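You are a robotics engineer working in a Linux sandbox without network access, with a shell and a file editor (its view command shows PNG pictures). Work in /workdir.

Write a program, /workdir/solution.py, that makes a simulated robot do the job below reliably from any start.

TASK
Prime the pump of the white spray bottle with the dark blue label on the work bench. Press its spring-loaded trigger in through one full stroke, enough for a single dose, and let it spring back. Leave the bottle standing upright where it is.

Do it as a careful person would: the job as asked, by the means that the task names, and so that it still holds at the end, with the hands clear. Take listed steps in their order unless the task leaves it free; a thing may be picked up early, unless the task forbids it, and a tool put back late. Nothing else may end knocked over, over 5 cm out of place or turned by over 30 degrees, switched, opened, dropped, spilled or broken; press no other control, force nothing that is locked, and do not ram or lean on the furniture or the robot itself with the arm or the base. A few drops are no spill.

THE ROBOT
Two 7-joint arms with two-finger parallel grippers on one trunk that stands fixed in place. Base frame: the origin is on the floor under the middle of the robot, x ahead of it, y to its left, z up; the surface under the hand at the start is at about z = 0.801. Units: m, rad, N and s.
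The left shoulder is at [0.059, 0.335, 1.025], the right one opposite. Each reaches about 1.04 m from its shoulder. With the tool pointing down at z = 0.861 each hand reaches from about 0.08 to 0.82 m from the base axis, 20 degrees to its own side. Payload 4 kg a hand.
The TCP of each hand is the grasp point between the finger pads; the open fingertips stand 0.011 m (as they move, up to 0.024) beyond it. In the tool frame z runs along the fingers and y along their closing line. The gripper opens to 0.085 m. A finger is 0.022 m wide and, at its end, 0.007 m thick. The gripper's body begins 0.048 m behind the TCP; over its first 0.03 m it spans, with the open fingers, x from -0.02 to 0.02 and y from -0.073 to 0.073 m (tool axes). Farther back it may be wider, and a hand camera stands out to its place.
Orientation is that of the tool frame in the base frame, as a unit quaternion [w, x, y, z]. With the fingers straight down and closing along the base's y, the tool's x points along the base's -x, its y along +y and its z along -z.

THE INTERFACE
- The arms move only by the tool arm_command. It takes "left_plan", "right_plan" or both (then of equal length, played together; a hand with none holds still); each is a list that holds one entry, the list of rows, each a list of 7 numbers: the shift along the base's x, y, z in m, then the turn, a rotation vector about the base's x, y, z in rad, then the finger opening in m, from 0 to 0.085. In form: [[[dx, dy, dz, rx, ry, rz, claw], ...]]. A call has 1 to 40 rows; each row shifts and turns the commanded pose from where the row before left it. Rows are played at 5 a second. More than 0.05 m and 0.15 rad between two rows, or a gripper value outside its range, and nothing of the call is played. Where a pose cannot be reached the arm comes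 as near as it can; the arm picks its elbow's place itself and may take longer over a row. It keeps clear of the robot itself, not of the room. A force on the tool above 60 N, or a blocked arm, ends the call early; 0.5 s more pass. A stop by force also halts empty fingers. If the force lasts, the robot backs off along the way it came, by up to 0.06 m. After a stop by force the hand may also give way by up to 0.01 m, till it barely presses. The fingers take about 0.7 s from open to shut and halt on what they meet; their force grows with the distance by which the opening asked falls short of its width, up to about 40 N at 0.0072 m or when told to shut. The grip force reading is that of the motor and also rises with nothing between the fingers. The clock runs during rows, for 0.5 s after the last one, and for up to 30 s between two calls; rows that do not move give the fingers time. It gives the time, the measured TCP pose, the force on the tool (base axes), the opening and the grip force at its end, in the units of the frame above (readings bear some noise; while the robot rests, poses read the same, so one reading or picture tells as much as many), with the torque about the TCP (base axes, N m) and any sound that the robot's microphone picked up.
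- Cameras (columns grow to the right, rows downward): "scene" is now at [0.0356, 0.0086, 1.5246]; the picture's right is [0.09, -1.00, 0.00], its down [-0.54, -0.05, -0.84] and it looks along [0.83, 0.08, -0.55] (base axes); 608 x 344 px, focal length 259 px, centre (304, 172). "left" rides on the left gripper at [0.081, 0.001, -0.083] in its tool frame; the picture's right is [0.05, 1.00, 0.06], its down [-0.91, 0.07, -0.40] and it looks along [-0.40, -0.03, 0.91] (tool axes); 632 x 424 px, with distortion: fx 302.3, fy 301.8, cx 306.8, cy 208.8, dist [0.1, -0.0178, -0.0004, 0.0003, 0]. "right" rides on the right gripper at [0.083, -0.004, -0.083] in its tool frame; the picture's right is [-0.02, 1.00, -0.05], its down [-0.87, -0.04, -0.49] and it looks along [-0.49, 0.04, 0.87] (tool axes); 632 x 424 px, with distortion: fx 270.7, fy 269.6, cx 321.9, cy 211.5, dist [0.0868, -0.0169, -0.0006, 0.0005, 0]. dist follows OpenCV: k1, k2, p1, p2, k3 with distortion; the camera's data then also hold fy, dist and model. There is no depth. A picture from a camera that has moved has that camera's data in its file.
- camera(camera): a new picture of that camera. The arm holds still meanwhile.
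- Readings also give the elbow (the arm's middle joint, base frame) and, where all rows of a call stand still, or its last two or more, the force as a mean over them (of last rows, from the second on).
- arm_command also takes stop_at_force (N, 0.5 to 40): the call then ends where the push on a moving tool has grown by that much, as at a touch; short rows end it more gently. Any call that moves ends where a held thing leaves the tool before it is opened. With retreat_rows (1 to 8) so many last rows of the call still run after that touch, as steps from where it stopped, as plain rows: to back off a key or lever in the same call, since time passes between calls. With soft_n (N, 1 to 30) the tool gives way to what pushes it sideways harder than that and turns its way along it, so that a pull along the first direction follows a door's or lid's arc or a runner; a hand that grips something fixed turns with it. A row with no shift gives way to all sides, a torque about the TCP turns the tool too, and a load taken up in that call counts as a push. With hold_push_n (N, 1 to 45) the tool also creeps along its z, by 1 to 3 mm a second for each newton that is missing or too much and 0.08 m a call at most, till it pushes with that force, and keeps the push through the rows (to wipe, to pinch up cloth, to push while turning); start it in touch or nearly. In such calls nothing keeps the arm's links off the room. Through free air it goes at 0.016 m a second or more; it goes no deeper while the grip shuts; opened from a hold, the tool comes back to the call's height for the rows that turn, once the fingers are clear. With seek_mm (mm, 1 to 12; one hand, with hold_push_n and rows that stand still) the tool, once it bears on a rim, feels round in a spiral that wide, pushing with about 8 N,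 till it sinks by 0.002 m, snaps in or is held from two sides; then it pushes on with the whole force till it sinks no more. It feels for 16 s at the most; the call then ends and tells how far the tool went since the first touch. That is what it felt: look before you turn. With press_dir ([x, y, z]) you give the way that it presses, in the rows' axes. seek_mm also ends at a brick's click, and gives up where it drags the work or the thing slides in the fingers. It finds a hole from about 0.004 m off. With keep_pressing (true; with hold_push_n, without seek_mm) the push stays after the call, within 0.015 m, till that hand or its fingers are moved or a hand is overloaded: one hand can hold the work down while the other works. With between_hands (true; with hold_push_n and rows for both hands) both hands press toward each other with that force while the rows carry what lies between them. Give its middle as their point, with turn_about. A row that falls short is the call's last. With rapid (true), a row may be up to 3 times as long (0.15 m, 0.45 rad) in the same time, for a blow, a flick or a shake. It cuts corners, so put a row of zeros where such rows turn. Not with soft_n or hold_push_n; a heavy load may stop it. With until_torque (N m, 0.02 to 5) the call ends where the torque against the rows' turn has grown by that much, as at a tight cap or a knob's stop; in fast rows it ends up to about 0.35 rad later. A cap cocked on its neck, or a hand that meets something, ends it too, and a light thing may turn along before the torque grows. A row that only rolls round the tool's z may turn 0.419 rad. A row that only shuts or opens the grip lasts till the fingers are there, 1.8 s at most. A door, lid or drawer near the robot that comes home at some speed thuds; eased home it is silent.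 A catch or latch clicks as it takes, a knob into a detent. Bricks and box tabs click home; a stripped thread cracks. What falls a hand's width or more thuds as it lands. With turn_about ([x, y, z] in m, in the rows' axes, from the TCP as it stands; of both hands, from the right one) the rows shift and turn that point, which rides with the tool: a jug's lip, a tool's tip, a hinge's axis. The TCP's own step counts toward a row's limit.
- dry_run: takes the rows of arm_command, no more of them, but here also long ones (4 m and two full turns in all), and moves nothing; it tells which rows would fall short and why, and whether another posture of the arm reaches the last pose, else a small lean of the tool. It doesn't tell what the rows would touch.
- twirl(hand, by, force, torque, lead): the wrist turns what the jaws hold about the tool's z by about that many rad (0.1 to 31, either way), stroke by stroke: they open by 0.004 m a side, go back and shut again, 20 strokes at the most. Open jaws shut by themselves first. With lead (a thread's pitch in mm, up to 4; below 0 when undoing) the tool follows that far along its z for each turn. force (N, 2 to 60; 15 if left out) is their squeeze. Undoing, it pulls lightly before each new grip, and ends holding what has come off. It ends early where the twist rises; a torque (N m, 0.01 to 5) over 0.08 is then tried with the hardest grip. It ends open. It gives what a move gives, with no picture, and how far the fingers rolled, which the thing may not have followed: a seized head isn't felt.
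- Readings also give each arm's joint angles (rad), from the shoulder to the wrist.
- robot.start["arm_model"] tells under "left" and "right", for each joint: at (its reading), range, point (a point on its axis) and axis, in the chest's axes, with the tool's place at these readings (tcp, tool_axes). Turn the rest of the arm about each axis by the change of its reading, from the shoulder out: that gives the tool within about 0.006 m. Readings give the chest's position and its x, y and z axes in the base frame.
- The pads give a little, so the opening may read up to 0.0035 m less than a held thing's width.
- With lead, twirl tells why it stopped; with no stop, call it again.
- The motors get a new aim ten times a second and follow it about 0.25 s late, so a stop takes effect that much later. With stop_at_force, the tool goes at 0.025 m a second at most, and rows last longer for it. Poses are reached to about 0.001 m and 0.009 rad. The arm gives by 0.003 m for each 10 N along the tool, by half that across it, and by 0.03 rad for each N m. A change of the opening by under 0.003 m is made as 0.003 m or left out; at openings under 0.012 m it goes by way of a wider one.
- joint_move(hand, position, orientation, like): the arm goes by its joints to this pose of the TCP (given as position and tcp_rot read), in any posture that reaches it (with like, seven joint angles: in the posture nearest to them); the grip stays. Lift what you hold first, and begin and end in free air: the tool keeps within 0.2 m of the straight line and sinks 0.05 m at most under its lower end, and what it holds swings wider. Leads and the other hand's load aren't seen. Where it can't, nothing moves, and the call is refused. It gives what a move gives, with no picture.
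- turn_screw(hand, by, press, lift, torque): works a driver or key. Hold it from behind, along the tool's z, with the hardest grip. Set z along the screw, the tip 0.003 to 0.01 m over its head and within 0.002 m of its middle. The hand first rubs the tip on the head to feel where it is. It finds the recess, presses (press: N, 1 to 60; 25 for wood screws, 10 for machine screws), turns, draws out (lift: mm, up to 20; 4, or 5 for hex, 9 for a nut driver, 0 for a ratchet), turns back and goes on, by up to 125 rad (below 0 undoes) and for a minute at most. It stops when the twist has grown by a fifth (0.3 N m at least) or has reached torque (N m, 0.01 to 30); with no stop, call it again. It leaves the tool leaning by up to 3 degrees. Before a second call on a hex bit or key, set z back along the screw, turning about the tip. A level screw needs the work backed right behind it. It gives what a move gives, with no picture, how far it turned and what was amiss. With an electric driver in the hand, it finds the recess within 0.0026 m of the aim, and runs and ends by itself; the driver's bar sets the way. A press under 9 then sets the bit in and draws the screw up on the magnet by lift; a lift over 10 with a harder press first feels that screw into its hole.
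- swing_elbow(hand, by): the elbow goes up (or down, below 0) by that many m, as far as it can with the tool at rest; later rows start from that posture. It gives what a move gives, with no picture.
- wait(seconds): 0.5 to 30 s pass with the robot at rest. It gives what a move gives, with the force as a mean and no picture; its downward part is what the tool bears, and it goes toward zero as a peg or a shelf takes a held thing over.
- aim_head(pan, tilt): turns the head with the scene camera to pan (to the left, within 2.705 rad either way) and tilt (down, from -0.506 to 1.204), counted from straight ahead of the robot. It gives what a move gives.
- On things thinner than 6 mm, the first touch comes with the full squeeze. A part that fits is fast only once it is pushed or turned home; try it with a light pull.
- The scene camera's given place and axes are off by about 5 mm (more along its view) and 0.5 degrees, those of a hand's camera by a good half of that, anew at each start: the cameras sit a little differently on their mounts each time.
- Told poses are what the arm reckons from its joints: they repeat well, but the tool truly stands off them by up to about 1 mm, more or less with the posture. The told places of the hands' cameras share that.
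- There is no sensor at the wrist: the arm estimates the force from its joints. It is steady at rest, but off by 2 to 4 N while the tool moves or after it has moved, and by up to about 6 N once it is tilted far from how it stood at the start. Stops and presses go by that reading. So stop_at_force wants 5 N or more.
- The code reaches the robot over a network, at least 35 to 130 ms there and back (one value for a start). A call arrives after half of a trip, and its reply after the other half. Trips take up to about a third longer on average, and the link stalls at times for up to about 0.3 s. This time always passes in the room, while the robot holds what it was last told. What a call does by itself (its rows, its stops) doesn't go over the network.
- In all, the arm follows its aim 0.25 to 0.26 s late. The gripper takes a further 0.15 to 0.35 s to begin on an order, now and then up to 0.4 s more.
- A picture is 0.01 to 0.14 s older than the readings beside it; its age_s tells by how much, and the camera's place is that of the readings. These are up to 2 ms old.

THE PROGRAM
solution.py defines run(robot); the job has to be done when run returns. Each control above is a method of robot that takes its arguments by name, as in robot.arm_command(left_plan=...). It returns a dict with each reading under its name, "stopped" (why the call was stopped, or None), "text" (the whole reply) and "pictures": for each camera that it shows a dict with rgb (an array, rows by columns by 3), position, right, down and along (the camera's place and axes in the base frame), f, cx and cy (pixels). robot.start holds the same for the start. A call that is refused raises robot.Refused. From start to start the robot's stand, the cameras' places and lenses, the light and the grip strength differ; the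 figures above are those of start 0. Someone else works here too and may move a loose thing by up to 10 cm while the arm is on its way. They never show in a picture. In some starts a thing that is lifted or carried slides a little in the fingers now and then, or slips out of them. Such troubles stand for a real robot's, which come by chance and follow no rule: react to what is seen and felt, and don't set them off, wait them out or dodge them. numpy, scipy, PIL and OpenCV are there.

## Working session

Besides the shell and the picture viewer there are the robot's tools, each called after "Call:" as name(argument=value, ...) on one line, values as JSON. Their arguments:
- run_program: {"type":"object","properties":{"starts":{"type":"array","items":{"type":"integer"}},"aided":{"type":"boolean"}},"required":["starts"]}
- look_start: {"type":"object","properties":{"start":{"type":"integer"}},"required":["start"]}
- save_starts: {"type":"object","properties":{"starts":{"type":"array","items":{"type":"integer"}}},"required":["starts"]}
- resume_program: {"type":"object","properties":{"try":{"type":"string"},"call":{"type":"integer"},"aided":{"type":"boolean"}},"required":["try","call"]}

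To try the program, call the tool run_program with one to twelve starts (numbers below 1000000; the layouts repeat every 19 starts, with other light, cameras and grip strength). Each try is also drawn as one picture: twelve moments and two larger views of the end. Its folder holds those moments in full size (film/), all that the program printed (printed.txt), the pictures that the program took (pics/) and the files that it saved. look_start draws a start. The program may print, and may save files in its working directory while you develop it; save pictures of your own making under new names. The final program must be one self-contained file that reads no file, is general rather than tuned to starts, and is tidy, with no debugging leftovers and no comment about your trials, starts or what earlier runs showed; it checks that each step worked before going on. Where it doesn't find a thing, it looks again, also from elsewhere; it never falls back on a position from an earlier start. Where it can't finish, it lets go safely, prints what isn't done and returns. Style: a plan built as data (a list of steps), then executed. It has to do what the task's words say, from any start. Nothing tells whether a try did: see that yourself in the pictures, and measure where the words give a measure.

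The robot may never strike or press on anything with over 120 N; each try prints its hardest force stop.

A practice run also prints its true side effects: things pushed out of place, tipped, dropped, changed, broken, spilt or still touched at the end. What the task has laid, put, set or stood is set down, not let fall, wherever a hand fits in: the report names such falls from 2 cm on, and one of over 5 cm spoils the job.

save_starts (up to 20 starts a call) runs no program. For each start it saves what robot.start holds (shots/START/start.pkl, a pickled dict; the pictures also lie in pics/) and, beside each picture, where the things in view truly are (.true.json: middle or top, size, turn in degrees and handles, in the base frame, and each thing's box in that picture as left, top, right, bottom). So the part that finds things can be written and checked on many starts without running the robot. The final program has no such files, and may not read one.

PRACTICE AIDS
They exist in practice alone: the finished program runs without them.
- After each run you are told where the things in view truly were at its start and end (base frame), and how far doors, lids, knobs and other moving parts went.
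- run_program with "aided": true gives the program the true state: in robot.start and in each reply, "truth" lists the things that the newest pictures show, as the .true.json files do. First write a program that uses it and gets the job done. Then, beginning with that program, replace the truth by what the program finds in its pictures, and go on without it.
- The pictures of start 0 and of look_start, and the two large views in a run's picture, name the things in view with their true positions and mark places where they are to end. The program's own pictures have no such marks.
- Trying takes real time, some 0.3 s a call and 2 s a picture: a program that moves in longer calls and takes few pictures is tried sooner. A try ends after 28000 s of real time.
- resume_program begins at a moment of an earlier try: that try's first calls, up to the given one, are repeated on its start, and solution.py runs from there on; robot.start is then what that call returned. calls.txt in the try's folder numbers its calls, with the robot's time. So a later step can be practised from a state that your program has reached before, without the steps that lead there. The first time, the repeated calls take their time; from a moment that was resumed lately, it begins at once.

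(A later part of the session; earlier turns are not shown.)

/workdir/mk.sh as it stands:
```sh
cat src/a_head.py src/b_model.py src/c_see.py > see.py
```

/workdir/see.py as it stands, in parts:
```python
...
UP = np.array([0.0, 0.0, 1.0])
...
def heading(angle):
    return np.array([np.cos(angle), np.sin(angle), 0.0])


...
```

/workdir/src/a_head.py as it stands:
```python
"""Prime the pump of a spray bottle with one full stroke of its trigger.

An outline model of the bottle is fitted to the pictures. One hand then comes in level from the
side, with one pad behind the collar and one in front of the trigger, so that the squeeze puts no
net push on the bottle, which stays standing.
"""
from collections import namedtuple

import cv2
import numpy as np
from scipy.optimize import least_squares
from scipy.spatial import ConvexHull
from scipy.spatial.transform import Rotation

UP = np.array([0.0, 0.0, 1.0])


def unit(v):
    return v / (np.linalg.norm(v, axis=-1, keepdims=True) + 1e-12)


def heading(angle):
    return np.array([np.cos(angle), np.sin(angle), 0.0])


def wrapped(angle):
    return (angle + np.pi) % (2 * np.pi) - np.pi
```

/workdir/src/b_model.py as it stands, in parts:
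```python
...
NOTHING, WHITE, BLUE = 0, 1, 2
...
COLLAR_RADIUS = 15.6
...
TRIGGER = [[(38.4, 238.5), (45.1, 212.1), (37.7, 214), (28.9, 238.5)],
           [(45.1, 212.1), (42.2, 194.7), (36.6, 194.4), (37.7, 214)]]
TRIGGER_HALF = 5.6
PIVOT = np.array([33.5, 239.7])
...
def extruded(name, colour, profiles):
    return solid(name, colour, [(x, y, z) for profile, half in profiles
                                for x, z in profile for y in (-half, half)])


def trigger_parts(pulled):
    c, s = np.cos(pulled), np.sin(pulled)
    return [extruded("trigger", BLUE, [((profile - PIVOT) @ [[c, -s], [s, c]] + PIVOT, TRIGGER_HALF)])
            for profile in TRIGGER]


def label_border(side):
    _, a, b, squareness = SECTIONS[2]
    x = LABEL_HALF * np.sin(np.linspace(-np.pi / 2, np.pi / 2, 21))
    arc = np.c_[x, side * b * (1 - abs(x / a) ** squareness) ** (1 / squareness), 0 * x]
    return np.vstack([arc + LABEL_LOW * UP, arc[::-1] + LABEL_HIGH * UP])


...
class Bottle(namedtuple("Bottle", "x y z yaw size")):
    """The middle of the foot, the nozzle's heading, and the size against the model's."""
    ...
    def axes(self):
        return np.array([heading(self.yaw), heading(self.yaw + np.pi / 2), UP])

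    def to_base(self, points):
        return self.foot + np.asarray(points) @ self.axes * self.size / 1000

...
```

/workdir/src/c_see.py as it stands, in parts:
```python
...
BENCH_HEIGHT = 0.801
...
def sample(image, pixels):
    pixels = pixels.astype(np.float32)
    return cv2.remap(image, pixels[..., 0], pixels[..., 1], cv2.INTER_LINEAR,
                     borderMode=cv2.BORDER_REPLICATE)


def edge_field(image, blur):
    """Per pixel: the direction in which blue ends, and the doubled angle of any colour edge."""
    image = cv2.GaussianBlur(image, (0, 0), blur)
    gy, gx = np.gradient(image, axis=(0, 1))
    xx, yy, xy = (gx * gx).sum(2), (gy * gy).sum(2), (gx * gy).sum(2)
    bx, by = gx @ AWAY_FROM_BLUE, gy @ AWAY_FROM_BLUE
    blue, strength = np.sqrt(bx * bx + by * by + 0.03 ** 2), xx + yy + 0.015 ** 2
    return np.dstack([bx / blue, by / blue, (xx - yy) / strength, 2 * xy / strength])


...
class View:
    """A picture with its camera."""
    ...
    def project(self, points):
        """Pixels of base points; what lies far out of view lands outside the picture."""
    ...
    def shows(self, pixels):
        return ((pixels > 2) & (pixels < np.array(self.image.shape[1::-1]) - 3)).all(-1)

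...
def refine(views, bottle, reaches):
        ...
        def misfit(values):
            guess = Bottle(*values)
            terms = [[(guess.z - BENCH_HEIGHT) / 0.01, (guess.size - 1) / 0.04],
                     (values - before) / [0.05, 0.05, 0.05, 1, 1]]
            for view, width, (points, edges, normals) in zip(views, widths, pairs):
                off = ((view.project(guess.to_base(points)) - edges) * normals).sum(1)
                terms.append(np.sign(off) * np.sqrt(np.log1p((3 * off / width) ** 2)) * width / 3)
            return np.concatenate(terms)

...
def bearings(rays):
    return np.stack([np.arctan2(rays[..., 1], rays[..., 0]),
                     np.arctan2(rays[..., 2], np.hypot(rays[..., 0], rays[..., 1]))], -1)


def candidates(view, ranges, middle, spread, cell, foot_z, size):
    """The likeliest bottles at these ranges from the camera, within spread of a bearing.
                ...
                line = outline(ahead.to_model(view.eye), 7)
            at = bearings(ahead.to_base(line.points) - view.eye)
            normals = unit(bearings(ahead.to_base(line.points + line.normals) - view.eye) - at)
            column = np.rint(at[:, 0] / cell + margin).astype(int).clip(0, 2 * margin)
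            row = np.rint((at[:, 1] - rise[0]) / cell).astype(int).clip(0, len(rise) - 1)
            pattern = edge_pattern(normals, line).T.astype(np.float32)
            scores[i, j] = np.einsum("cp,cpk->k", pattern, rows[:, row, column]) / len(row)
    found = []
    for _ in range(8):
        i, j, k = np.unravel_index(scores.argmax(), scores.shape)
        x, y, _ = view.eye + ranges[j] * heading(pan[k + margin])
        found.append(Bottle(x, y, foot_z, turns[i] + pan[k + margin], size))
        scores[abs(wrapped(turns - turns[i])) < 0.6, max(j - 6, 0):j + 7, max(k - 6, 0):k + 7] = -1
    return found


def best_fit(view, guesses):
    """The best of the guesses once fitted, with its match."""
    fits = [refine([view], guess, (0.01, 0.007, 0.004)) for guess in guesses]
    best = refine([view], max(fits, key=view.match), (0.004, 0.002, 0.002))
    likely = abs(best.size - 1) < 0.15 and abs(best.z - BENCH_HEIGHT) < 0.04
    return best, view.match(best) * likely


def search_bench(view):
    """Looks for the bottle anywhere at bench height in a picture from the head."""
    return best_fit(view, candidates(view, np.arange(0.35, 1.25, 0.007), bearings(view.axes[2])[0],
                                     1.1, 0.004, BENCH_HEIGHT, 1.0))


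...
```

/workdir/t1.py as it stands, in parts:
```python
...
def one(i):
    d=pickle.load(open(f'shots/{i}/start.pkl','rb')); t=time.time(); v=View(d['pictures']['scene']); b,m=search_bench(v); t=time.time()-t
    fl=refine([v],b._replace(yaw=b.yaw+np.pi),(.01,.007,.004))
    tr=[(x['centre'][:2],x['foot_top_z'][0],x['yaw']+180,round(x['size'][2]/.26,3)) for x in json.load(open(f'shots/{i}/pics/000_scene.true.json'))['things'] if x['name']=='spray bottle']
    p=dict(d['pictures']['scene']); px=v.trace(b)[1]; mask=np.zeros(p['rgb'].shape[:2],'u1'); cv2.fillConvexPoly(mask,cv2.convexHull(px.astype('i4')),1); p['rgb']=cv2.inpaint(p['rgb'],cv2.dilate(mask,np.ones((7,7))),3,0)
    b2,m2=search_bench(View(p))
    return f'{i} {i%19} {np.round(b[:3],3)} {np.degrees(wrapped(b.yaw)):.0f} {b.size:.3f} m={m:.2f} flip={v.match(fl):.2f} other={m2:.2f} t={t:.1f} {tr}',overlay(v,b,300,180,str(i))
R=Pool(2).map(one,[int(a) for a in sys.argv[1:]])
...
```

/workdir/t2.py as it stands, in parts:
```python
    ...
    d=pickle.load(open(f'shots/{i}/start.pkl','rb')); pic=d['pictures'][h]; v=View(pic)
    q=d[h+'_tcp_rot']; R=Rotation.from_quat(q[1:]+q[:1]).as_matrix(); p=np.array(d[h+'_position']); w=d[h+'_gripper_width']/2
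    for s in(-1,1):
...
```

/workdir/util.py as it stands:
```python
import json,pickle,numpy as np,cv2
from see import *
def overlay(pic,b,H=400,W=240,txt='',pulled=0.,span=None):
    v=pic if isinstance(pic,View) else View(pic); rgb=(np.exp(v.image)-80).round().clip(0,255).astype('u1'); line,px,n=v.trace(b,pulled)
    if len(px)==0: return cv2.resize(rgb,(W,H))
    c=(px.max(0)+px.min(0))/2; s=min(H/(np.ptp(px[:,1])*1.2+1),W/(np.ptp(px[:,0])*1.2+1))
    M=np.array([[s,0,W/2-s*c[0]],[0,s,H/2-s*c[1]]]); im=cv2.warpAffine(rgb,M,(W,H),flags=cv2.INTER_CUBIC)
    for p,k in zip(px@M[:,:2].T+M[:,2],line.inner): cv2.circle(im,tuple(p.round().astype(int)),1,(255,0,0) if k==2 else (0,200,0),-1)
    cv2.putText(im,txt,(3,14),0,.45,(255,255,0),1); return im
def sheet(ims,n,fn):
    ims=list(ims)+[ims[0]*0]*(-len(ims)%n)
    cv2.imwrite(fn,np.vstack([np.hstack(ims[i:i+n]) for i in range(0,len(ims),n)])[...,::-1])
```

View /workdir/v/a.png

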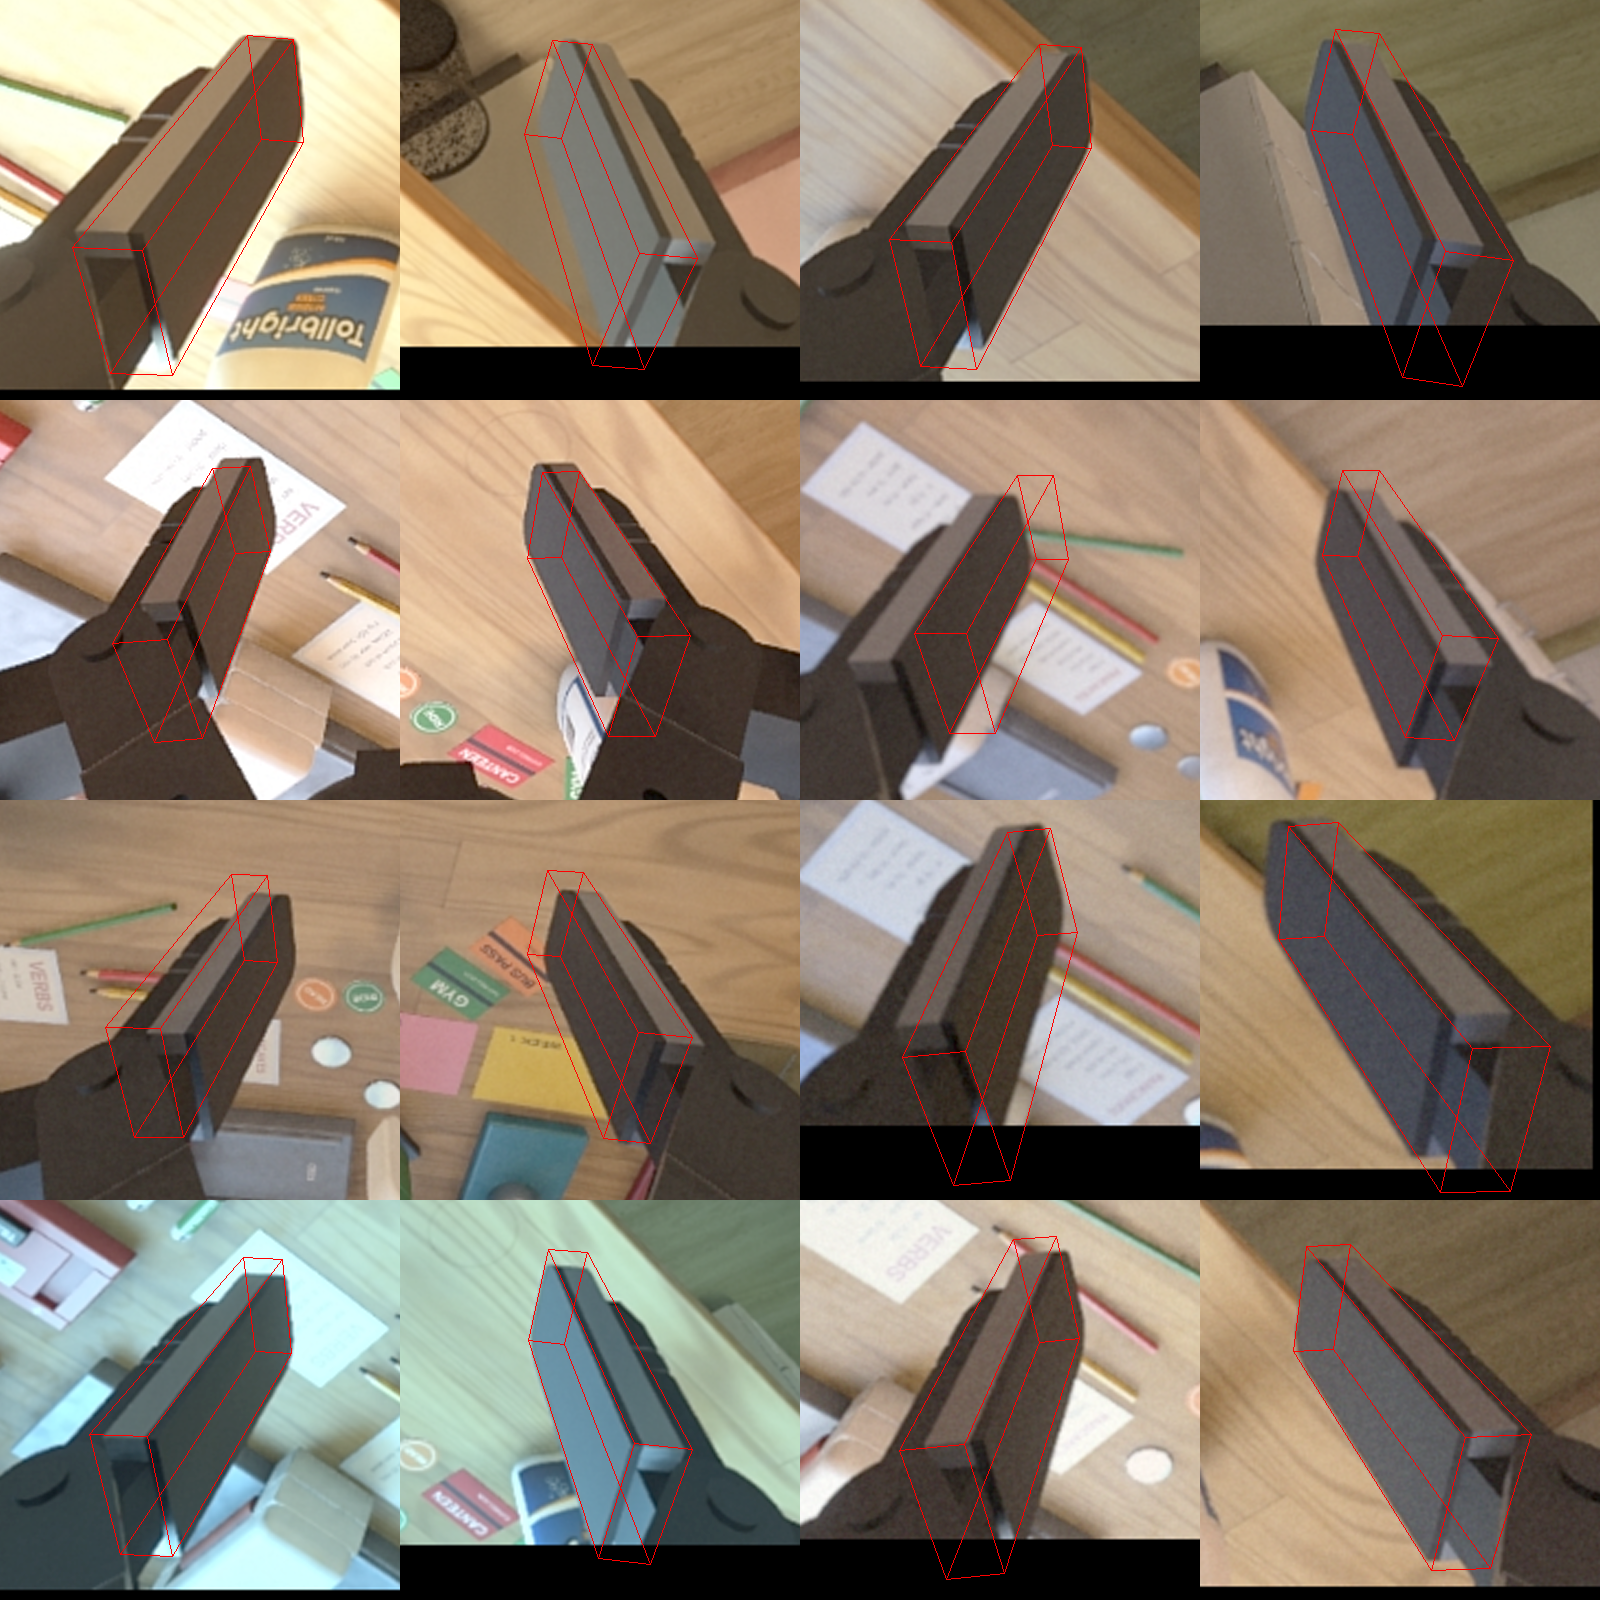

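```bash
cd /workdir; cat > src/d_cal.py <<'E'
# Edges of an open finger's pad in the tool frame, in mm: from, to, number of probes.
PAD_EDGES = [((-8, 42.6, 11), (8, 42.6, 11), 10), ((11, 44, 11), (11, 48.5, 11), 10),
             ((-11, 42.6, -22), (-11, 42.6, 8), 14), ((11, 50, -24), (11, 50, 8), 10),
             ((11, 43.8, -24), (11, 43.8, 8), 6), ((11, 45, -26.5), (11, 49, -26.5), 4)]


def mount_error(views, position, rotation):
    """How far a hand camera truly sits from its told place (tool frame), judged by the open pads.

    The pose is the tool's at the last view. Also gives how well the pads matched, 0 to 1.
    """
    points, ways = (np.vstack(rows) for rows in zip(*[
        (np.linspace(a, b, n) * [1, side, 1], np.tile(unit(np.subtract(b, a)) * [1, side, 1], (n, 1)))
        for a, b, n in PAD_EDGES for side in (-1, 1)]))
    points, ways = position + points @ rotation.T / 1000, ways @ rotation.T / 1000
    view = views[-1]
    x, y = unit(view.project(points + ways) - view.project(points)).T
    pattern = np.c_[y * y - x * x, -2 * x * y]
    shift = np.zeros(3)
    for step, count, blur, floor in ((0.001, 14, 1.3, 0.015), (0.0003, 5, 0.8, 0.06)):
        field = np.mean([edge_field(v.image, blur, floor)[..., 2:] for v in views], axis=0)
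        shifts = shift + step * (np.indices([2 * count + 1] * 3).reshape(3, -1).T - count)
        pixels = view.project(points - (shifts @ rotation.T)[:, None])
        scores = ((sample(field, pixels) * pattern).sum(2) * view.shows(pixels)).mean(1)
        shift = shifts[scores.argmax()]
    return shift, scores.max()


E
python3 - <<'E'
import re
s=open('/workdir/src/c_see.py').read()
s=s.replace("def edge_field(image, blur):","def edge_field(image, blur, floor=0.015):").replace("by * by + 0.03 ** 2), xx + yy + 0.015 ** 2","by * by + 4 * floor ** 2), xx + yy + floor ** 2")
s=s.replace("(guess.size - 1) / 0.04","(guess.size - 1) / 0.08").replace("abs(best.size - 1) < 0.15","abs(best.size - 1) < 0.22")
s=s.replace('''    return best_fit(view, candidates(view, np.arange(0.35, 1.25, 0.007), bearings(view.axes[2])[0],
                                     1.1, 0.004, BENCH_HEIGHT, 1.0))''','''    ranges, middle = np.arange(0.35, 1.25, 0.007), bearings(view.axes[2])[0]
    return best_fit(view, [guess for size in (0.93, 1.02, 1.11) for guess in
                           candidates(view, ranges, middle, 1.1, 0.004, BENCH_HEIGHT, size)])''').replace("for _ in range(8):","for _ in range(6):")
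open('/workdir/src/c_see.py','w').write(s)
E
echo 'cat src/a_head.py src/b_model.py src/c_see.py src/d_cal.py > see.py' > mk.sh; sh mk.sh
cat > t3.py <<'E'
from util import *
ims=[];S=[]
for i in range(19):
  for h in ['left','right']:
    d=pickle.load(open(f'shots/{i}/start.pkl','rb')); pic=d['pictures'][h]; v=View(pic)
    q=d[h+'_tcp_rot']; R=Rotation.from_quat(q[1:]+q[:1]).as_matrix(); p=np.array(d[h+'_position'])
    sh,m=mount_error([v],p,R); S.append(sh); v.eye+=R@sh
    im=(255*(pic['rgb']/255)**.7).astype('u1')
    for a,b,n in PAD_EDGES:
        for s in(-1,1):
            P=v.project(p+np.array([a,b])*[1,s,1]@R.T/1e3).round().astype(int); cv2.line(im,tuple(P[0]),tuple(P[1]),(255,0,0),1)
    im=im[210:,100:550].copy(); cv2.putText(im,f'{i}{h[0]} {np.round(sh*1e3,1)} {m:.2f}',(3,14),0,.5,(0,0,255),1); ims.append(im)
print(np.mean(S,0),np.std(S,0))
sheet(ims[:24],4,'v/a.png')
E
python3 t3.py; cp v/a.png v/b.png; python3 t1.py $(seq 0 18) | cut -c1-80
```

```text
[0.00080263 0.00083684 0.00086053] [0.00189494 0.00178892 0.00296138]
0 0 [ 0.865 -0.093  0.801] 20 0.978 m=0.64 flip=0.38 other=0.35 t=3.9 []
1 1 [ 0.893 -0.034  0.803] 5 1.095 m=0.50 flip=0.35 other=0.40 t=3.9 []
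2 2 [ 0.85  -0.079  0.803] 34 1.099 m=0.73 flip=0.45 other=0.39 t=3.7 []
3 3 [0.618 0.525 0.801] 63 0.991 m=0.73 flip=0.47 other=0.30 t=3.7 [([0.617, 0.5
4 4 [0.826 0.05  0.801] 89 0.980 m=0.70 flip=0.51 other=0.42 t=4.0 [([0.832, 0.0
5 5 [ 0.911 -0.068  0.8  ] 67 0.976 m=0.78 flip=0.52 other=0.39 t=3.6 []
6 6 [0.853 0.03  0.802] 99 1.038 m=0.76 flip=0.49 other=0.43 t=3.6 []
7 7 [ 0.794 -0.108  0.802] 1 1.030 m=0.60 flip=0.47 other=0.38 t=3.7 []
8 8 [ 0.857 -0.043  0.801] 40 0.992 m=0.71 flip=0.43 other=0.34 t=3.7 []
9 9 [0.799 0.07  0.803] 46 1.083 m=0.80 flip=0.50 other=0.29 t=3.6 []
10 10 [ 0.824 -0.021  0.801] 17 0.983 m=0.62 flip=0.45 other=0.33 t=3.7 [([0.803
11 11 [0.854 0.061 0.801] 30 1.002 m=0.61 flip=0.33 other=0.40 t=3.6 []
12 12 [0.838 0.075 0.804] 15 1.119 m=0.65 flip=0.47 other=0.41 t=3.6 []
13 13 [0.833 0.069 0.802] 92 1.035 m=0.76 flip=0.49 other=0.31 t=3.6 [([0.822, 0
14 14 [0.842 0.047 0.801] 6 0.981 m=0.60 flip=0.52 other=0.40 t=3.6 [([0.872, 0.
15 15 [ 0.85  -0.097  0.802] -9 1.047 m=0.64 flip=0.52 other=0.35 t=3.6 []
16 16 [0.818 0.055 0.8  ] 40 0.960 m=0.75 flip=0.44 other=0.30 t=3.5 []
17 17 [0.855 0.032 0.803] 41 1.073 m=0.73 flip=0.49 other=0.38 t=3.5 []
18 18 [ 0.865 -0.091  0.8  ] 86 0.967 m=0.69 flip=0.51 other=0.33 t=3.4 [([0.875
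```

View /workdir/v/b.png

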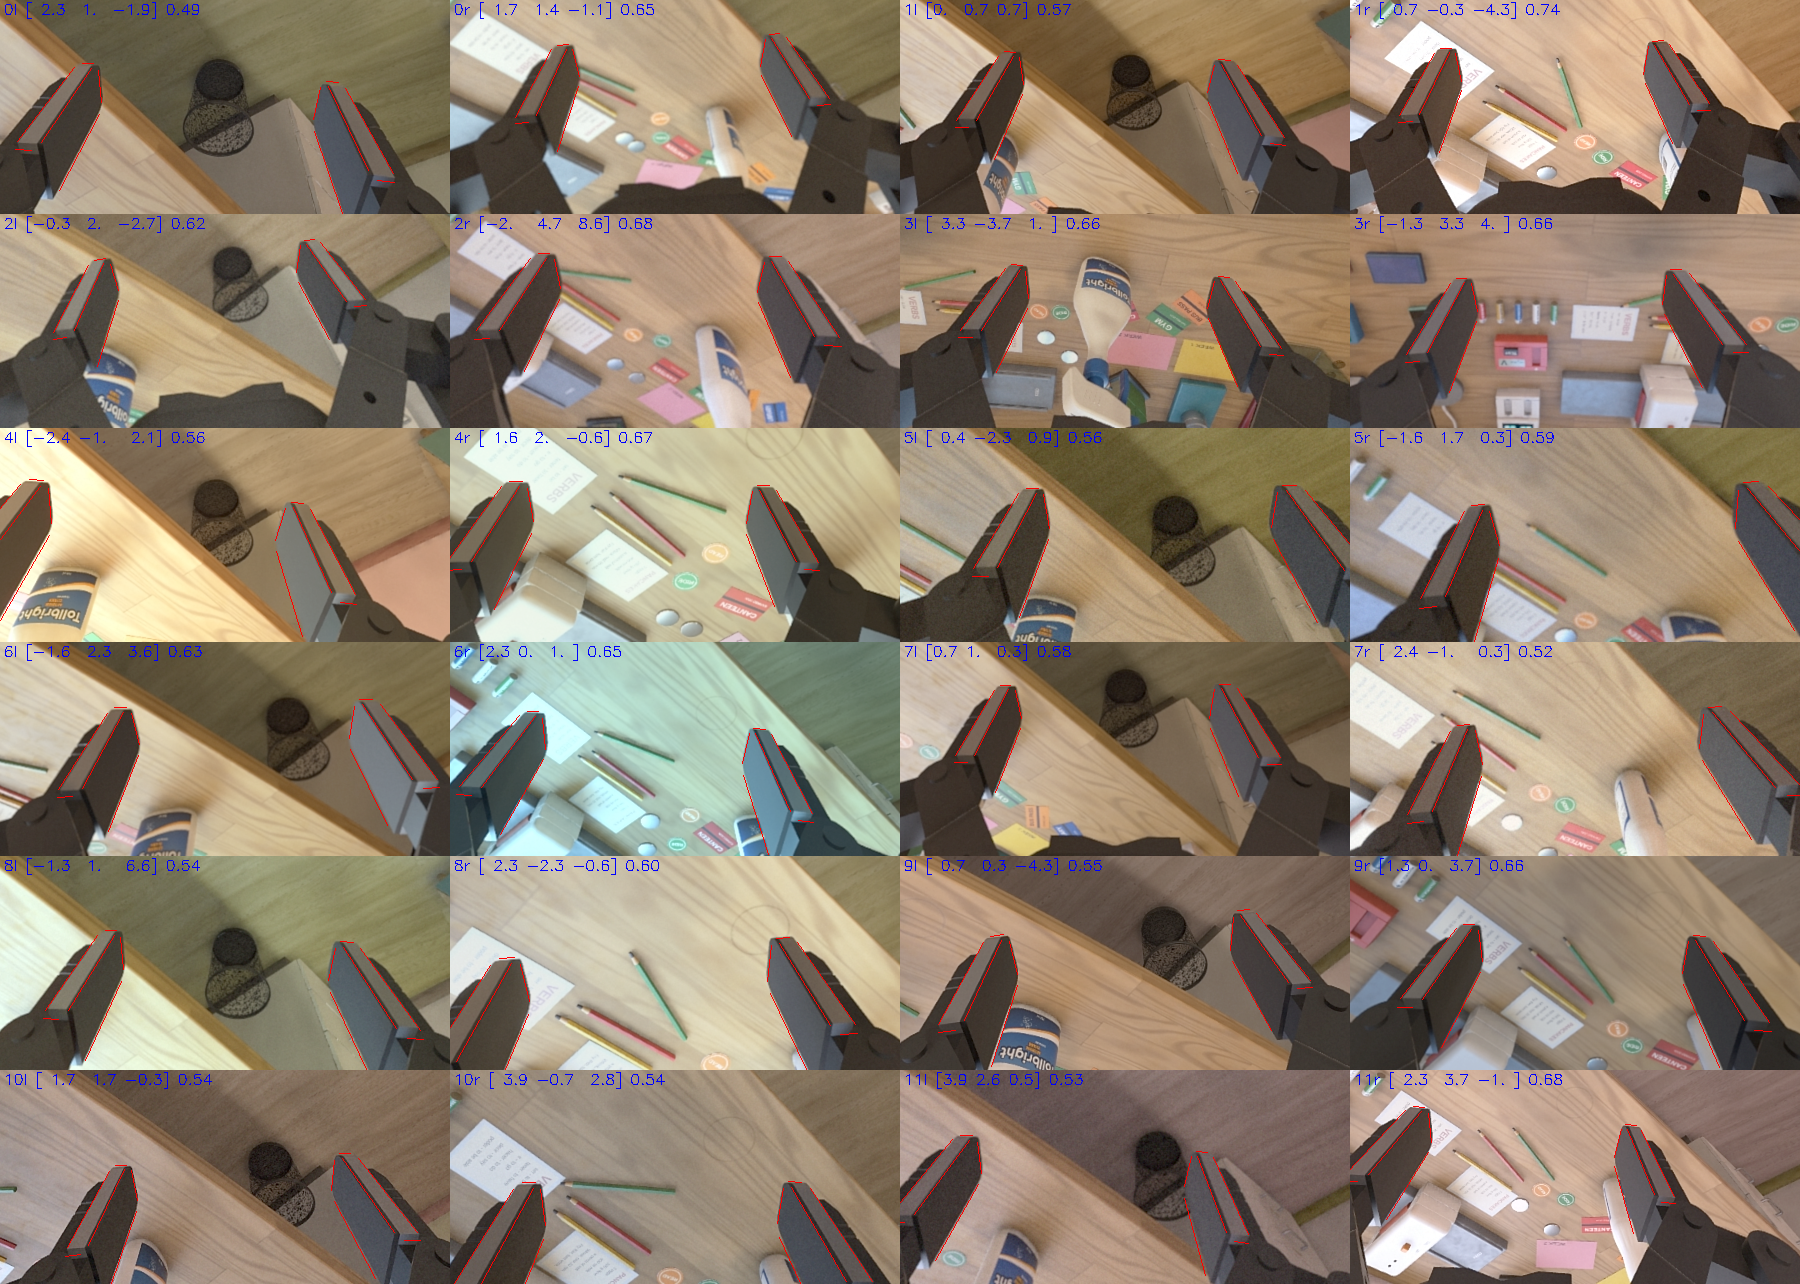

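```bash
cd /workdir; cat > t4.py <<'E'
from util import *
import see
D=[]
for i in range(19):
  for h in ['left','right']:
    d=pickle.load(open(f'shots/{i}/start.pkl','rb')); v=View(d['pictures'][h])
    q=d[h+'_tcp_rot']; D.append((v,np.array(d[h+'_position']),Rotation.from_quat(q[1:]+q[:1]).as_matrix()))
E=[[np.array(a,float),np.array(b,float),n] for a,b,n in PAD_EDGES]; AX=[1,2,0,1,1,2]
for it in range(4):
    see.PAD_EDGES=E
    r=[mount_error([v],p,R) for v,p,R in D]; S=np.array([x[0] for x in r]); print((S.mean(0)*1e3).round(2),(S.std(0)*1e3).round(2),np.mean([x[1] for x in r]),np.min([x[1] for x in r]),S[8])
    for e,ax in zip(E,AX):
        offs=np.arange(-1.5,1.51,.1); sc=np.zeros(len(offs))
        for (v,p,R),s in zip(D,S):
            g=np.gradient(cv2.GaussianBlur(v.image.mean(2),(0,0),.8)); g=np.hypot(*g)
            for sd in(-1,1):
                P=(np.linspace(e[0],e[1],8)[None]+offs[:,None,None]*np.eye(3)[ax])*[1,sd,1]
                sc+=sample(g,v.project(p+(P/1e3-s)@R.T)).mean(1)
        o=offs[sc.argmax()]*np.eye(3)[ax]; e[0]+=o; e[1]+=o
    print([(e[0].round(1).tolist(),e[1].round(1).tolist()) for e in E])
E
python3 t4.py
```

```text
[0.8  0.84 0.86] [1.89 1.79 2.96] 0.5942138083951233 0.45896137750037835 [-0.0024 -0.001   0.0021]
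[([-8.0, 42.0, 11.0], [8.0, 42.0, 11.0]), ([11.0, 44.0, 10.4], [11.0, 48.5, 10.4]), ([-10.0, 42.6, -22.0], [-10.0, 42.6, 8.0]), ([11.0, 49.9, -24.0], [11.0, 49.9, 8.0]), ([11.0, 44.7, -24.0], [11.0, 44.7, 8.0]), ([11.0, 45.0, -26.8], [11.0, 49.0, -26.8])]
[0.85 0.78 0.88] [1.85 1.76 2.84] 0.7578445690000434 0.6465714555382648 [-0.0027 -0.001   0.0024]
[([-8.0, 42.0, 11.0], [8.0, 42.0, 11.0]), ([11.0, 44.0, 10.4], [11.0, 48.5, 10.4]), ([-9.9, 42.6, -22.0], [-9.9, 42.6, 8.0]), ([11.0, 49.8, -24.0], [11.0, 49.8, 8.0]), ([11.0, 44.7, -24.0], [11.0, 44.7, 8.0]), ([11.0, 45.0, -27.0], [11.0, 49.0, -27.0])]
[0.8  0.76 0.83] [1.84 1.75 2.84] 0.7626687252127892 0.6516322809024084 [-0.0027 -0.001   0.0023]
[([-8.0, 42.0, 11.0], [8.0, 42.0, 11.0]), ([11.0, 44.0, 10.3], [11.0, 48.5, 10.3]), ([-9.9, 42.6, -22.0], [-9.9, 42.6, 8.0]), ([11.0, 49.8, -24.0], [11.0, 49.8, 8.0]), ([11.0, 44.6, -24.0], [11.0, 44.6, 8.0]), ([11.0, 45.0, -27.2], [11.0, 49.0, -27.2])]
[0.78 0.77 0.76] [1.83 1.76 2.84] 0.7649819552855672 0.6509965523387305 [-0.0027 -0.001   0.0023]
[([-8.0, 42.0, 11.0], [8.0, 42.0, 11.0]), ([11.0, 44.0, 10.2], [11.0, 48.5, 10.2]), ([-10.0, 42.6, -22.0], [-10.0, 42.6, 8.0]), ([11.0, 49.8, -24.0], [11.0, 49.8, 8.0]), ([11.0, 44.6, -24.0], [11.0, 44.6, 8.0]), ([11.0, 45.0, -27.2], [11.0, 49.0, -27.2])]
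```

```bash
cd /workdir; cat > solution.py <<'E'
def run(robot):
    r=robot.dry_run(left_plan=[[[0.1,0,0,0,0,0,0.085],[0.6,0,0,0,0,0,0.085]]]); print({k:v for k,v in r.items() if k!='pictures'})
    r=robot.dry_run(left_plan=[[[0.05,0,0,0,0,0,0.085]]]); print({k:v for k,v in r.items() if k!='pictures'})
    r=robot.dry_run(left_plan=[[[0.05,-.4,0,0,0,0,0.085]]]); print({k:v for k,v in r.items() if k!='pictures'})
    r=robot.arm_command(left_plan=[[[0.02,0,0,0,0,0,0.085]]]); print(list(r),list(r['pictures']),r['text'][-200:])
    r=robot.aim_head(pan=0,tilt=.6); print(list(r['pictures']))
    r=robot.wait(seconds=.5); print(list(r['pictures']))
E
```

```text
(no output)
```

Call:
run_program(starts=[11], aided=true)

```text
start 11: the program ran to its end; ended at 4 s after 6 calls; force stops 0; side effects: none; picture: runs/004_start11/film.png
truly, at the start (base frame, m): 
truly, at the end (base frame, m): 
{'stopped': None, 'text': 'left hand would fall short: row 2 (row 2: joint 4, 6 at its end (1 is at the shoulder); short by 0.433 m and 0.0 rad; no clear posture reaches the last pose from here)', 'left hand would fall short': 'row 2 (row 2: joint 4, 6 at its end (1 is at the shoulder); short by 0.433 m and 0.0 rad; no clear posture reaches the last pose from here)', 'truth': []}
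{'stopped': None, 'text': 'every row is in reach', 'every row is in reach': '', 'truth': []}
{'stopped': None, 'text': 'left hand would fall short: row 1 (row 1: the arm would meet the other arm; short by 0.171 m and 0.0 rad; no clear posture reaches the last pose from here; it does with the tool turned by [0.0, -0.524, 0.0] rad about the base axes)', 'left hand would fall short': 'row 1 (row 1: the arm would meet the other arm; short by 0.171 m and 0.0 rad; no clear posture reaches the last pose from here; it does with the tool turned by [0.0, -0.524, 0.0] rad about the base axes)', 'truth': []}
['stopped', 'text', 'time', 'left_position', 'left_tcp_rot', 'left_force', 'left_wrist_torque', 'left_gripper_width', 'left_grip_force', 'left_joint angles', 'left_elbow', 'right_position', 'right_tcp_rot', 'right_force', 'right_wrist_torque', 'right_gripper_width', 'right_grip_force', 'right_joint angles', 'right_elbow', "left joints allow a turn about the tool's z of", 'chest position', 'chest axes', 'head pan, tilt', 'truth', 'pictures'] [] 5]
left joints allow a turn about the tool's z of: [1.222, -5.934]
chest position: [-0.0002, 0.0, 1.0248]
chest axes: [[1.0, 0.0, 0.0], [0.0, 1.0, 0.0], [0.0, 0.0, 1.0]]
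head pan, tilt: [0.464, 0.539]
[]
[]
```

```bash
cd /workdir; python3 - <<'E'
s=open('src/d_cal.py').read()
a=s.index('PAD_EDGES = '); b=s.index('def mount_error')
s=s[:a]+'''PAD_EDGES = [((-8, 42, 10.4), (8, 42, 10.4), 10), ((10.4, 44, 9.7), (10.4, 48.5, 9.7), 10),
             ((-10.6, 42.6, -22), (-10.6, 42.6, 8), 14), ((10.4, 49.8, -24), (10.4, 49.8, 8), 10),
             ((10.4, 44.6, -24), (10.4, 44.6, 8), 6), ((10.4, 45, -27.7), (10.4, 49, -27.7), 4)]


'''+s[b:]
open('src/d_cal.py','w').write(s)
E
cat > src/e_arm.py <<'E'
# ---------------------------------------------------------------------------------------------
# Choosing the hand and the way in.

OPEN = 0.085
GRIP_HEIGHT = 208.5          # of the pads' upper edge on the model: on the collar, under the tail
PAD_HALF = 0.011
FAR, NEAR, AROUND = (0.22, 0.03), (0.085, 0.0), (0.0, 0.0)   # behind and above the grip
LEVEL_POSTURES = [(0.0, 1.0, -0.4, 1.8, 0.3, -1.1, 0.2), (-0.4, 1.3, -0.7, 1.0, -1.2, -0.8, 1.9),
                  (-0.4, 1.3, -0.9, 1.0, 1.0, 0.8, 0.0)]


class Arm:
    """An arm's kinematics."""

    def __init__(self, start, hand):
        model = start["arm_model"][hand]
        chest, axes = np.array(start["chest position"]), np.array(start["chest axes"])
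        self.zero, self.limits = np.array(model["at"]), np.array(model["range"]).T
        self.points = chest + np.array(model["point"] + [model["tcp"]]) @ axes
        self.axes = unit(np.array(model["axis"]) @ axes)
        self.tool = (np.array(model["tool_axes"]) @ axes).T

    def pose(self, joints):
        """The joints' places followed by the TCP's, the joints' axes, and the tool's rotation."""
        turns = Rotation.from_rotvec(self.axes * (joints - self.zero)[:, None]).as_matrix()
        total, points, axes = np.eye(3), [self.points[0]], []
        for turn, axis, link in zip(turns, self.axes, np.diff(self.points, axis=0)):
            total = total @ turn
            axes.append(total @ axis)
            points.append(points[-1] + total @ link)
        return np.array(points), np.array(axes), total @ self.tool

    def solve(self, position, rotation, joints):
        """Joint angles near the given ones for a tool pose, well inside their ranges; or None."""
        low, high = self.limits + [[0.15, 0.15, 0.15, 0.3, 0.15, 0.15, 0.15], [-0.15] * 7]
        joints = np.array(joints, float)
        for _ in range(40):
            points, axes, tool = self.pose(joints)
            error = np.r_[position - points[-1], 0.3 * Rotation.from_matrix(rotation @ tool.T).as_rotvec()]
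            if np.linalg.norm(error) < 3e-4:
                return joints if points[3, 2] > position[2] + 0.02 else None
            slope = np.c_[np.cross(axes, points[-1] - points[:-1]), 0.3 * axes]
            step = slope @ np.linalg.solve(slope.T @ slope + 3e-4 * np.eye(6), error)
            joints = np.clip(joints + step / max(1, abs(step).max() / 0.3), low, high)
        return None


class Grip(namedtuple("Grip", "hand side skew")):
    """A level pinch from the bottle's left (side 1) or right (-1), turned off square by skew."""

    def rotation(self, bottle):
        along = heading(bottle.yaw + self.skew - self.side * np.pi / 2)
        return np.c_[UP, np.cross(along, UP), along]

    def closing(self, bottle):
        """The closing line, from the collar toward the trigger."""
        return heading(bottle.yaw + self.skew)

    def width(self, bottle, pulled):
        """The span from the back of the collar to the trigger's face."""
        top, knee, tip = pulled_profile([TRIGGER[0][0], *TRIGGER[1][:2]], pulled)
        face = np.interp(GRIP_HEIGHT, *np.array([tip, knee, top]).T[::-1])
        front = face * np.cos(self.skew) + TRIGGER_HALF * abs(np.sin(self.skew))
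        return (COLLAR_RADIUS + front) * bottle.size / 1000

    def position(self, bottle, station):
        behind, above = station
        along = self.rotation(bottle)[:, 2]
        collar, trigger = bottle.to_base([(0, 0, GRIP_HEIGHT), (PIVOT[0], 0, GRIP_HEIGHT)])
        across = self.width(bottle, 0) / 2 - COLLAR_RADIUS * bottle.size / 1000
        depth = (trigger - collar) @ along / 2 - 0.002
        return collar + across * self.closing(bottle) + (depth - behind) * along + (above - PAD_HALF) * UP


def way_in(arm, grip, bottle, postures):
    """The joint angles at the far station from which the arm gets to the grip most easily."""
    far, end = grip.position(bottle, FAR), grip.position(bottle, AROUND)
    ways = []
    for joints in postures:
        way = []
        for position in np.linspace(far, end, 6):
            joints = arm.solve(position, grip.rotation(bottle), joints)
            if joints is None:
                break
            way.append(joints)
        else:
            ways.append(way)
    if not ways:
        return None
    return min(ways, key=lambda way: abs(np.diff(way, axis=0)).max())


def grips(arms, bottle):
    """The grips that are in reach, the squarest and handiest first, each with its first posture."""
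    def awkwardness(grip):
        outward = unit((bottle.foot - arms[grip.hand].points[1]) * [1, 1, 0])
        return abs(grip.skew) + 0.3 * np.arccos(outward @ grip.rotation(bottle)[:, 2])

    options = [Grip(hand, side, skew) for hand in arms for side in (1, -1)
               for skew in np.radians(np.arange(-32, 33, 4))]
    for grip in sorted(options, key=awkwardness):
        joints = way_in(arms[grip.hand], grip, bottle, LEVEL_POSTURES)
        if joints is not None:
            yield grip, joints


E
python3 - <<'E'
s=open('/workdir/src/b_model.py').read()
a=s.index('def trigger_parts'); b=s.index('def label_border')
s=s[:a]+'''def pulled_profile(profile, pulled):
    c, s = np.cos(pulled), np.sin(pulled)
    return (profile - PIVOT) @ [[c, -s], [s, c]] + PIVOT


def trigger_parts(pulled):
    return [extruded("trigger", BLUE, [(pulled_profile(profile, pulled), TRIGGER_HALF)])
            for profile in TRIGGER]


'''+s[b:]
open('/workdir/src/b_model.py','w').write(s)
E
echo 'cat src/[a-e]_*.py > see.py' > mk.sh; sh mk.sh
cat > t5.py <<'E'
from util import *
import time
np.set_printoptions(precision=2,suppress=True,linewidth=200)
L=[(.865,-.093,20),(.893,-.034,5),(.85,-.079,34),(.617,.52,63),(.832,.045,90),(.911,-.068,67),(.863,.04,101),(.794,-.108,1),(.857,-.043,40),(.8,.07,46),(.803,-.015,18),(.854,.061,30),(.838,.075,15),(.822,.074,93),(.872,.051,8),(.85,-.097,-9),(.82,.05,40),(.855,.032,41),(.875,-.089,88)]
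if __name__=='__main__':
 for i,(x,y,a) in enumerate(L):
    d=pickle.load(open(f'shots/{i}/start.pkl','rb')); arms={h:Arm(d,h) for h in('left','right')}; b=Bottle(x,y,.8,np.radians(a),1.03); seen=set(); t=time.time()
    for g,w in grips(arms,b):
        if (g.hand,g.side) not in seen:
            seen.add((g.hand,g.side)); print(i,a,g.hand,g.side,round(np.degrees(g.skew)),w[0],w[-1],abs(np.diff(w,axis=0)).max().round(2),round(time.time()-t,1))
E
python3 t5.py
```

```text
0 20 left 1 0 [-0.3   1.17 -0.43  1.02  1.78 -1.17 -0.99] [ 0.12  1.47 -0.37  0.35  1.8  -0.99 -1.3 ] 0.24 0.0
0 20 right 1 32 [ 0.93  1.28 -0.1   0.66  1.64  1.65 -1.94] [ 0.63  1.43 -0.06  0.41  1.7   1.33 -1.84] 0.12 0.5
1 5 left 1 20 [-0.36  1.16 -0.42  1.05  1.75 -1.15 -0.96] [ 0.06  1.46 -0.36  0.38  1.77 -0.97 -1.28] 0.24 0.2
1 5 right -1 -32 [-0.71  1.52 -1.44  1.06 -0.2   0.76  1.7 ] [-0.18  1.59 -1.43  0.53 -0.21  0.75  1.7 ] 0.17 0.5
2 34 left 1 0 [-0.37  0.96 -0.48  1.63  1.31 -0.99 -0.43] [ 0.04  1.23 -0.47  1.    1.3  -0.72 -0.63] 0.17 0.0
2 34 right 1 20 [ 0.8   1.31 -0.66  0.75 -1.   -1.87  1.21] [ 0.54  1.42 -0.61  0.55 -0.92 -1.49  1.27] 0.1 0.3
3 63 left 1 0 [-1.33  0.82  0.06  1.84  1.8  -1.73 -0.46] [-0.95  0.89 -0.11  1.85  1.4  -1.41 -0.38] 0.08 0.0
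4 90 left 1 0 [ 0.43  0.84 -0.58  2.14 -0.76 -1.7   0.47] [ 0.27  1.04 -0.45  1.52 -0.51 -1.2   0.63] 0.15 0.0
4 90 right 1 0 [ 1.76  1.37  1.42  1.85 -1.09 -0.21 -0.32] [ 1.24  1.55  1.51  1.26 -1.22 -0.06 -0.31] 0.15 0.0
5 67 left 1 0 [ 0.14  0.84 -0.45  1.99 -0.05 -1.22  0.35] [ 0.26  1.18 -0.4   1.1  -0.02 -0.69  0.38] 0.22 0.0
5 67 right 1 0 [ 0.59  1.19 -0.76  1.19 -0.87 -1.78  1.04] [ 0.44  1.4  -0.68  0.65 -0.75 -1.27  1.22] 0.17 0.1
6 101 right 1 0 [ 0.43  0.85 -0.53  2.02 -0.55 -1.5   0.51] [ 0.37  1.13 -0.44  1.27 -0.42 -0.98  0.66] 0.18 0.0
6 101 left 1 0 [ 0.59  0.93 -0.54  1.77 -0.98 -1.68  0.65] [ 0.39  1.13 -0.42  1.25 -0.76 -1.23  0.81] 0.14 0.0
7 1 left 1 8 [-0.45  1.48 -1.3   0.82 -0.32  1.08  1.72] [-0.    1.56 -1.3   0.48 -0.33  0.96  1.72] 0.13 0.1
7 1 right -1 -12 [-0.5   1.37 -0.35  0.48  1.96 -1.71 -1.32] [-0.22  1.35 -0.39  0.66  1.89 -1.37 -1.17] 0.1 0.1
8 40 left 1 0 [-0.39  0.9  -0.46  1.77  1.14 -1.01 -0.28] [-0.    1.18 -0.46  1.13  1.1  -0.71 -0.44] 0.16 0.0
8 40 right 1 20 [ 0.78  1.27 -0.7   0.89 -0.96 -1.85  1.16] [ 0.56  1.42 -0.64  0.57 -0.86 -1.43  1.26] 0.12 0.2
9 46 left 1 0 [-0.93  1.04 -0.95  2.04  1.19 -0.74  0.06] [-0.42  1.21 -0.91  1.54  0.96 -0.61  0.12] 0.13 0.0
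9 46 right 1 20 [ 0.97  1.31 -0.69  0.77 -0.97 -1.85  1.21] [ 0.73  1.44 -0.63  0.5  -0.88 -1.45  1.3 ] 0.11 0.3
10 18 left 1 0 [-0.46  1.11 -0.4   1.16  1.83 -1.32 -0.93] [-0.09  1.27 -0.44  0.89  1.73 -1.04 -0.98] 0.09 0.0
10 18 right -1 -28 [-0.4   1.3  -0.37  0.65  1.95 -1.56 -1.23] [-0.08  1.38 -0.4   0.58  1.88 -1.26 -1.21] 0.07 0.4
11 30 left 1 0 [-0.55  1.04 -0.39  1.34  1.69 -1.21 -0.79] [-0.17  1.24 -0.42  0.96  1.59 -0.95 -0.88] 0.12 0.0
12 15 left 1 0 [-0.46  1.34 -0.35  0.57  1.93 -1.58 -1.27] [-0.14  1.42 -0.37  0.48  1.87 -1.29 -1.27] 0.08 0.0
12 15 right -1 -32 [-0.55  1.5  -1.4   0.99 -0.25  0.86  1.71] [-0.04  1.58 -1.38  0.49 -0.25  0.83  1.7 ] 0.17 0.5
13 93 left 1 0 [ 0.44  0.84 -0.59  2.16 -0.82 -1.75  0.45] [ 0.25  1.03 -0.45  1.58 -0.53 -1.26  0.62] 0.14 0.0
13 93 right 1 0 [ 1.75  1.24  1.27  1.87 -1.12 -0.38 -0.19] [ 1.24  1.43  1.3   1.26 -1.23 -0.22 -0.12] 0.15 0.0
14 8 left 1 12 [-0.62  1.48 -1.26  0.74 -0.36  1.14  1.72] [-0.16  1.57 -1.25  0.37 -0.37  1.03  1.7 ] 0.16 0.1
14 8 right -1 -32 [-0.36  1.13 -0.44  1.14  1.73 -1.13 -0.9 ] [ 0.05  1.39 -0.39  0.54  1.73 -0.93 -1.16] 0.2 0.5
15 -9 right -1 -8 [-0.48  1.34 -0.34  0.56  1.92 -1.57 -1.28] [-0.16  1.43 -0.36  0.44  1.86 -1.29 -1.29] 0.09 0.1
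15 -9 left 1 28 [-0.3   1.16 -0.44  1.05  1.78 -1.16 -0.97] [ 0.12  1.43 -0.39  0.44  1.78 -0.98 -1.25] 0.21 0.4
16 40 left 1 0 [-0.57  0.87 -0.39  1.84  1.33 -1.15 -0.37] [-0.17  1.1  -0.44  1.36  1.14 -0.86 -0.41] 0.12 0.0
16 40 right 1 24 [ 0.94  1.33 -0.68  0.71 -0.95 -1.83  1.24] [ 0.72  1.48 -0.64  0.38 -0.88 -1.41  1.35] 0.14 0.3
17 41 left 1 0 [-0.51  0.9  -0.41  1.76  1.28 -1.08 -0.37] [-0.12  1.15 -0.44  1.21  1.16 -0.79 -0.48] 0.14 0.0
17 41 right 1 28 [ 0.79  1.25 -0.74  1.01 -0.9  -1.81  1.12] [ 0.61  1.43 -0.68  0.54 -0.8  -1.33  1.28] 0.16 0.4
18 88 right 1 0 [ 0.4   0.85 -0.52  2.03 -0.73 -1.59  0.51] [ 0.27  1.09 -0.41  1.37 -0.53 -1.11  0.67] 0.16 0.0
18 88 left 1 0 [ 0.61  0.93 -0.52  1.73 -0.81 -1.52  0.66] [ 0.49  1.21 -0.42  1.03 -0.67 -1.02  0.86] 0.18 0.0
```

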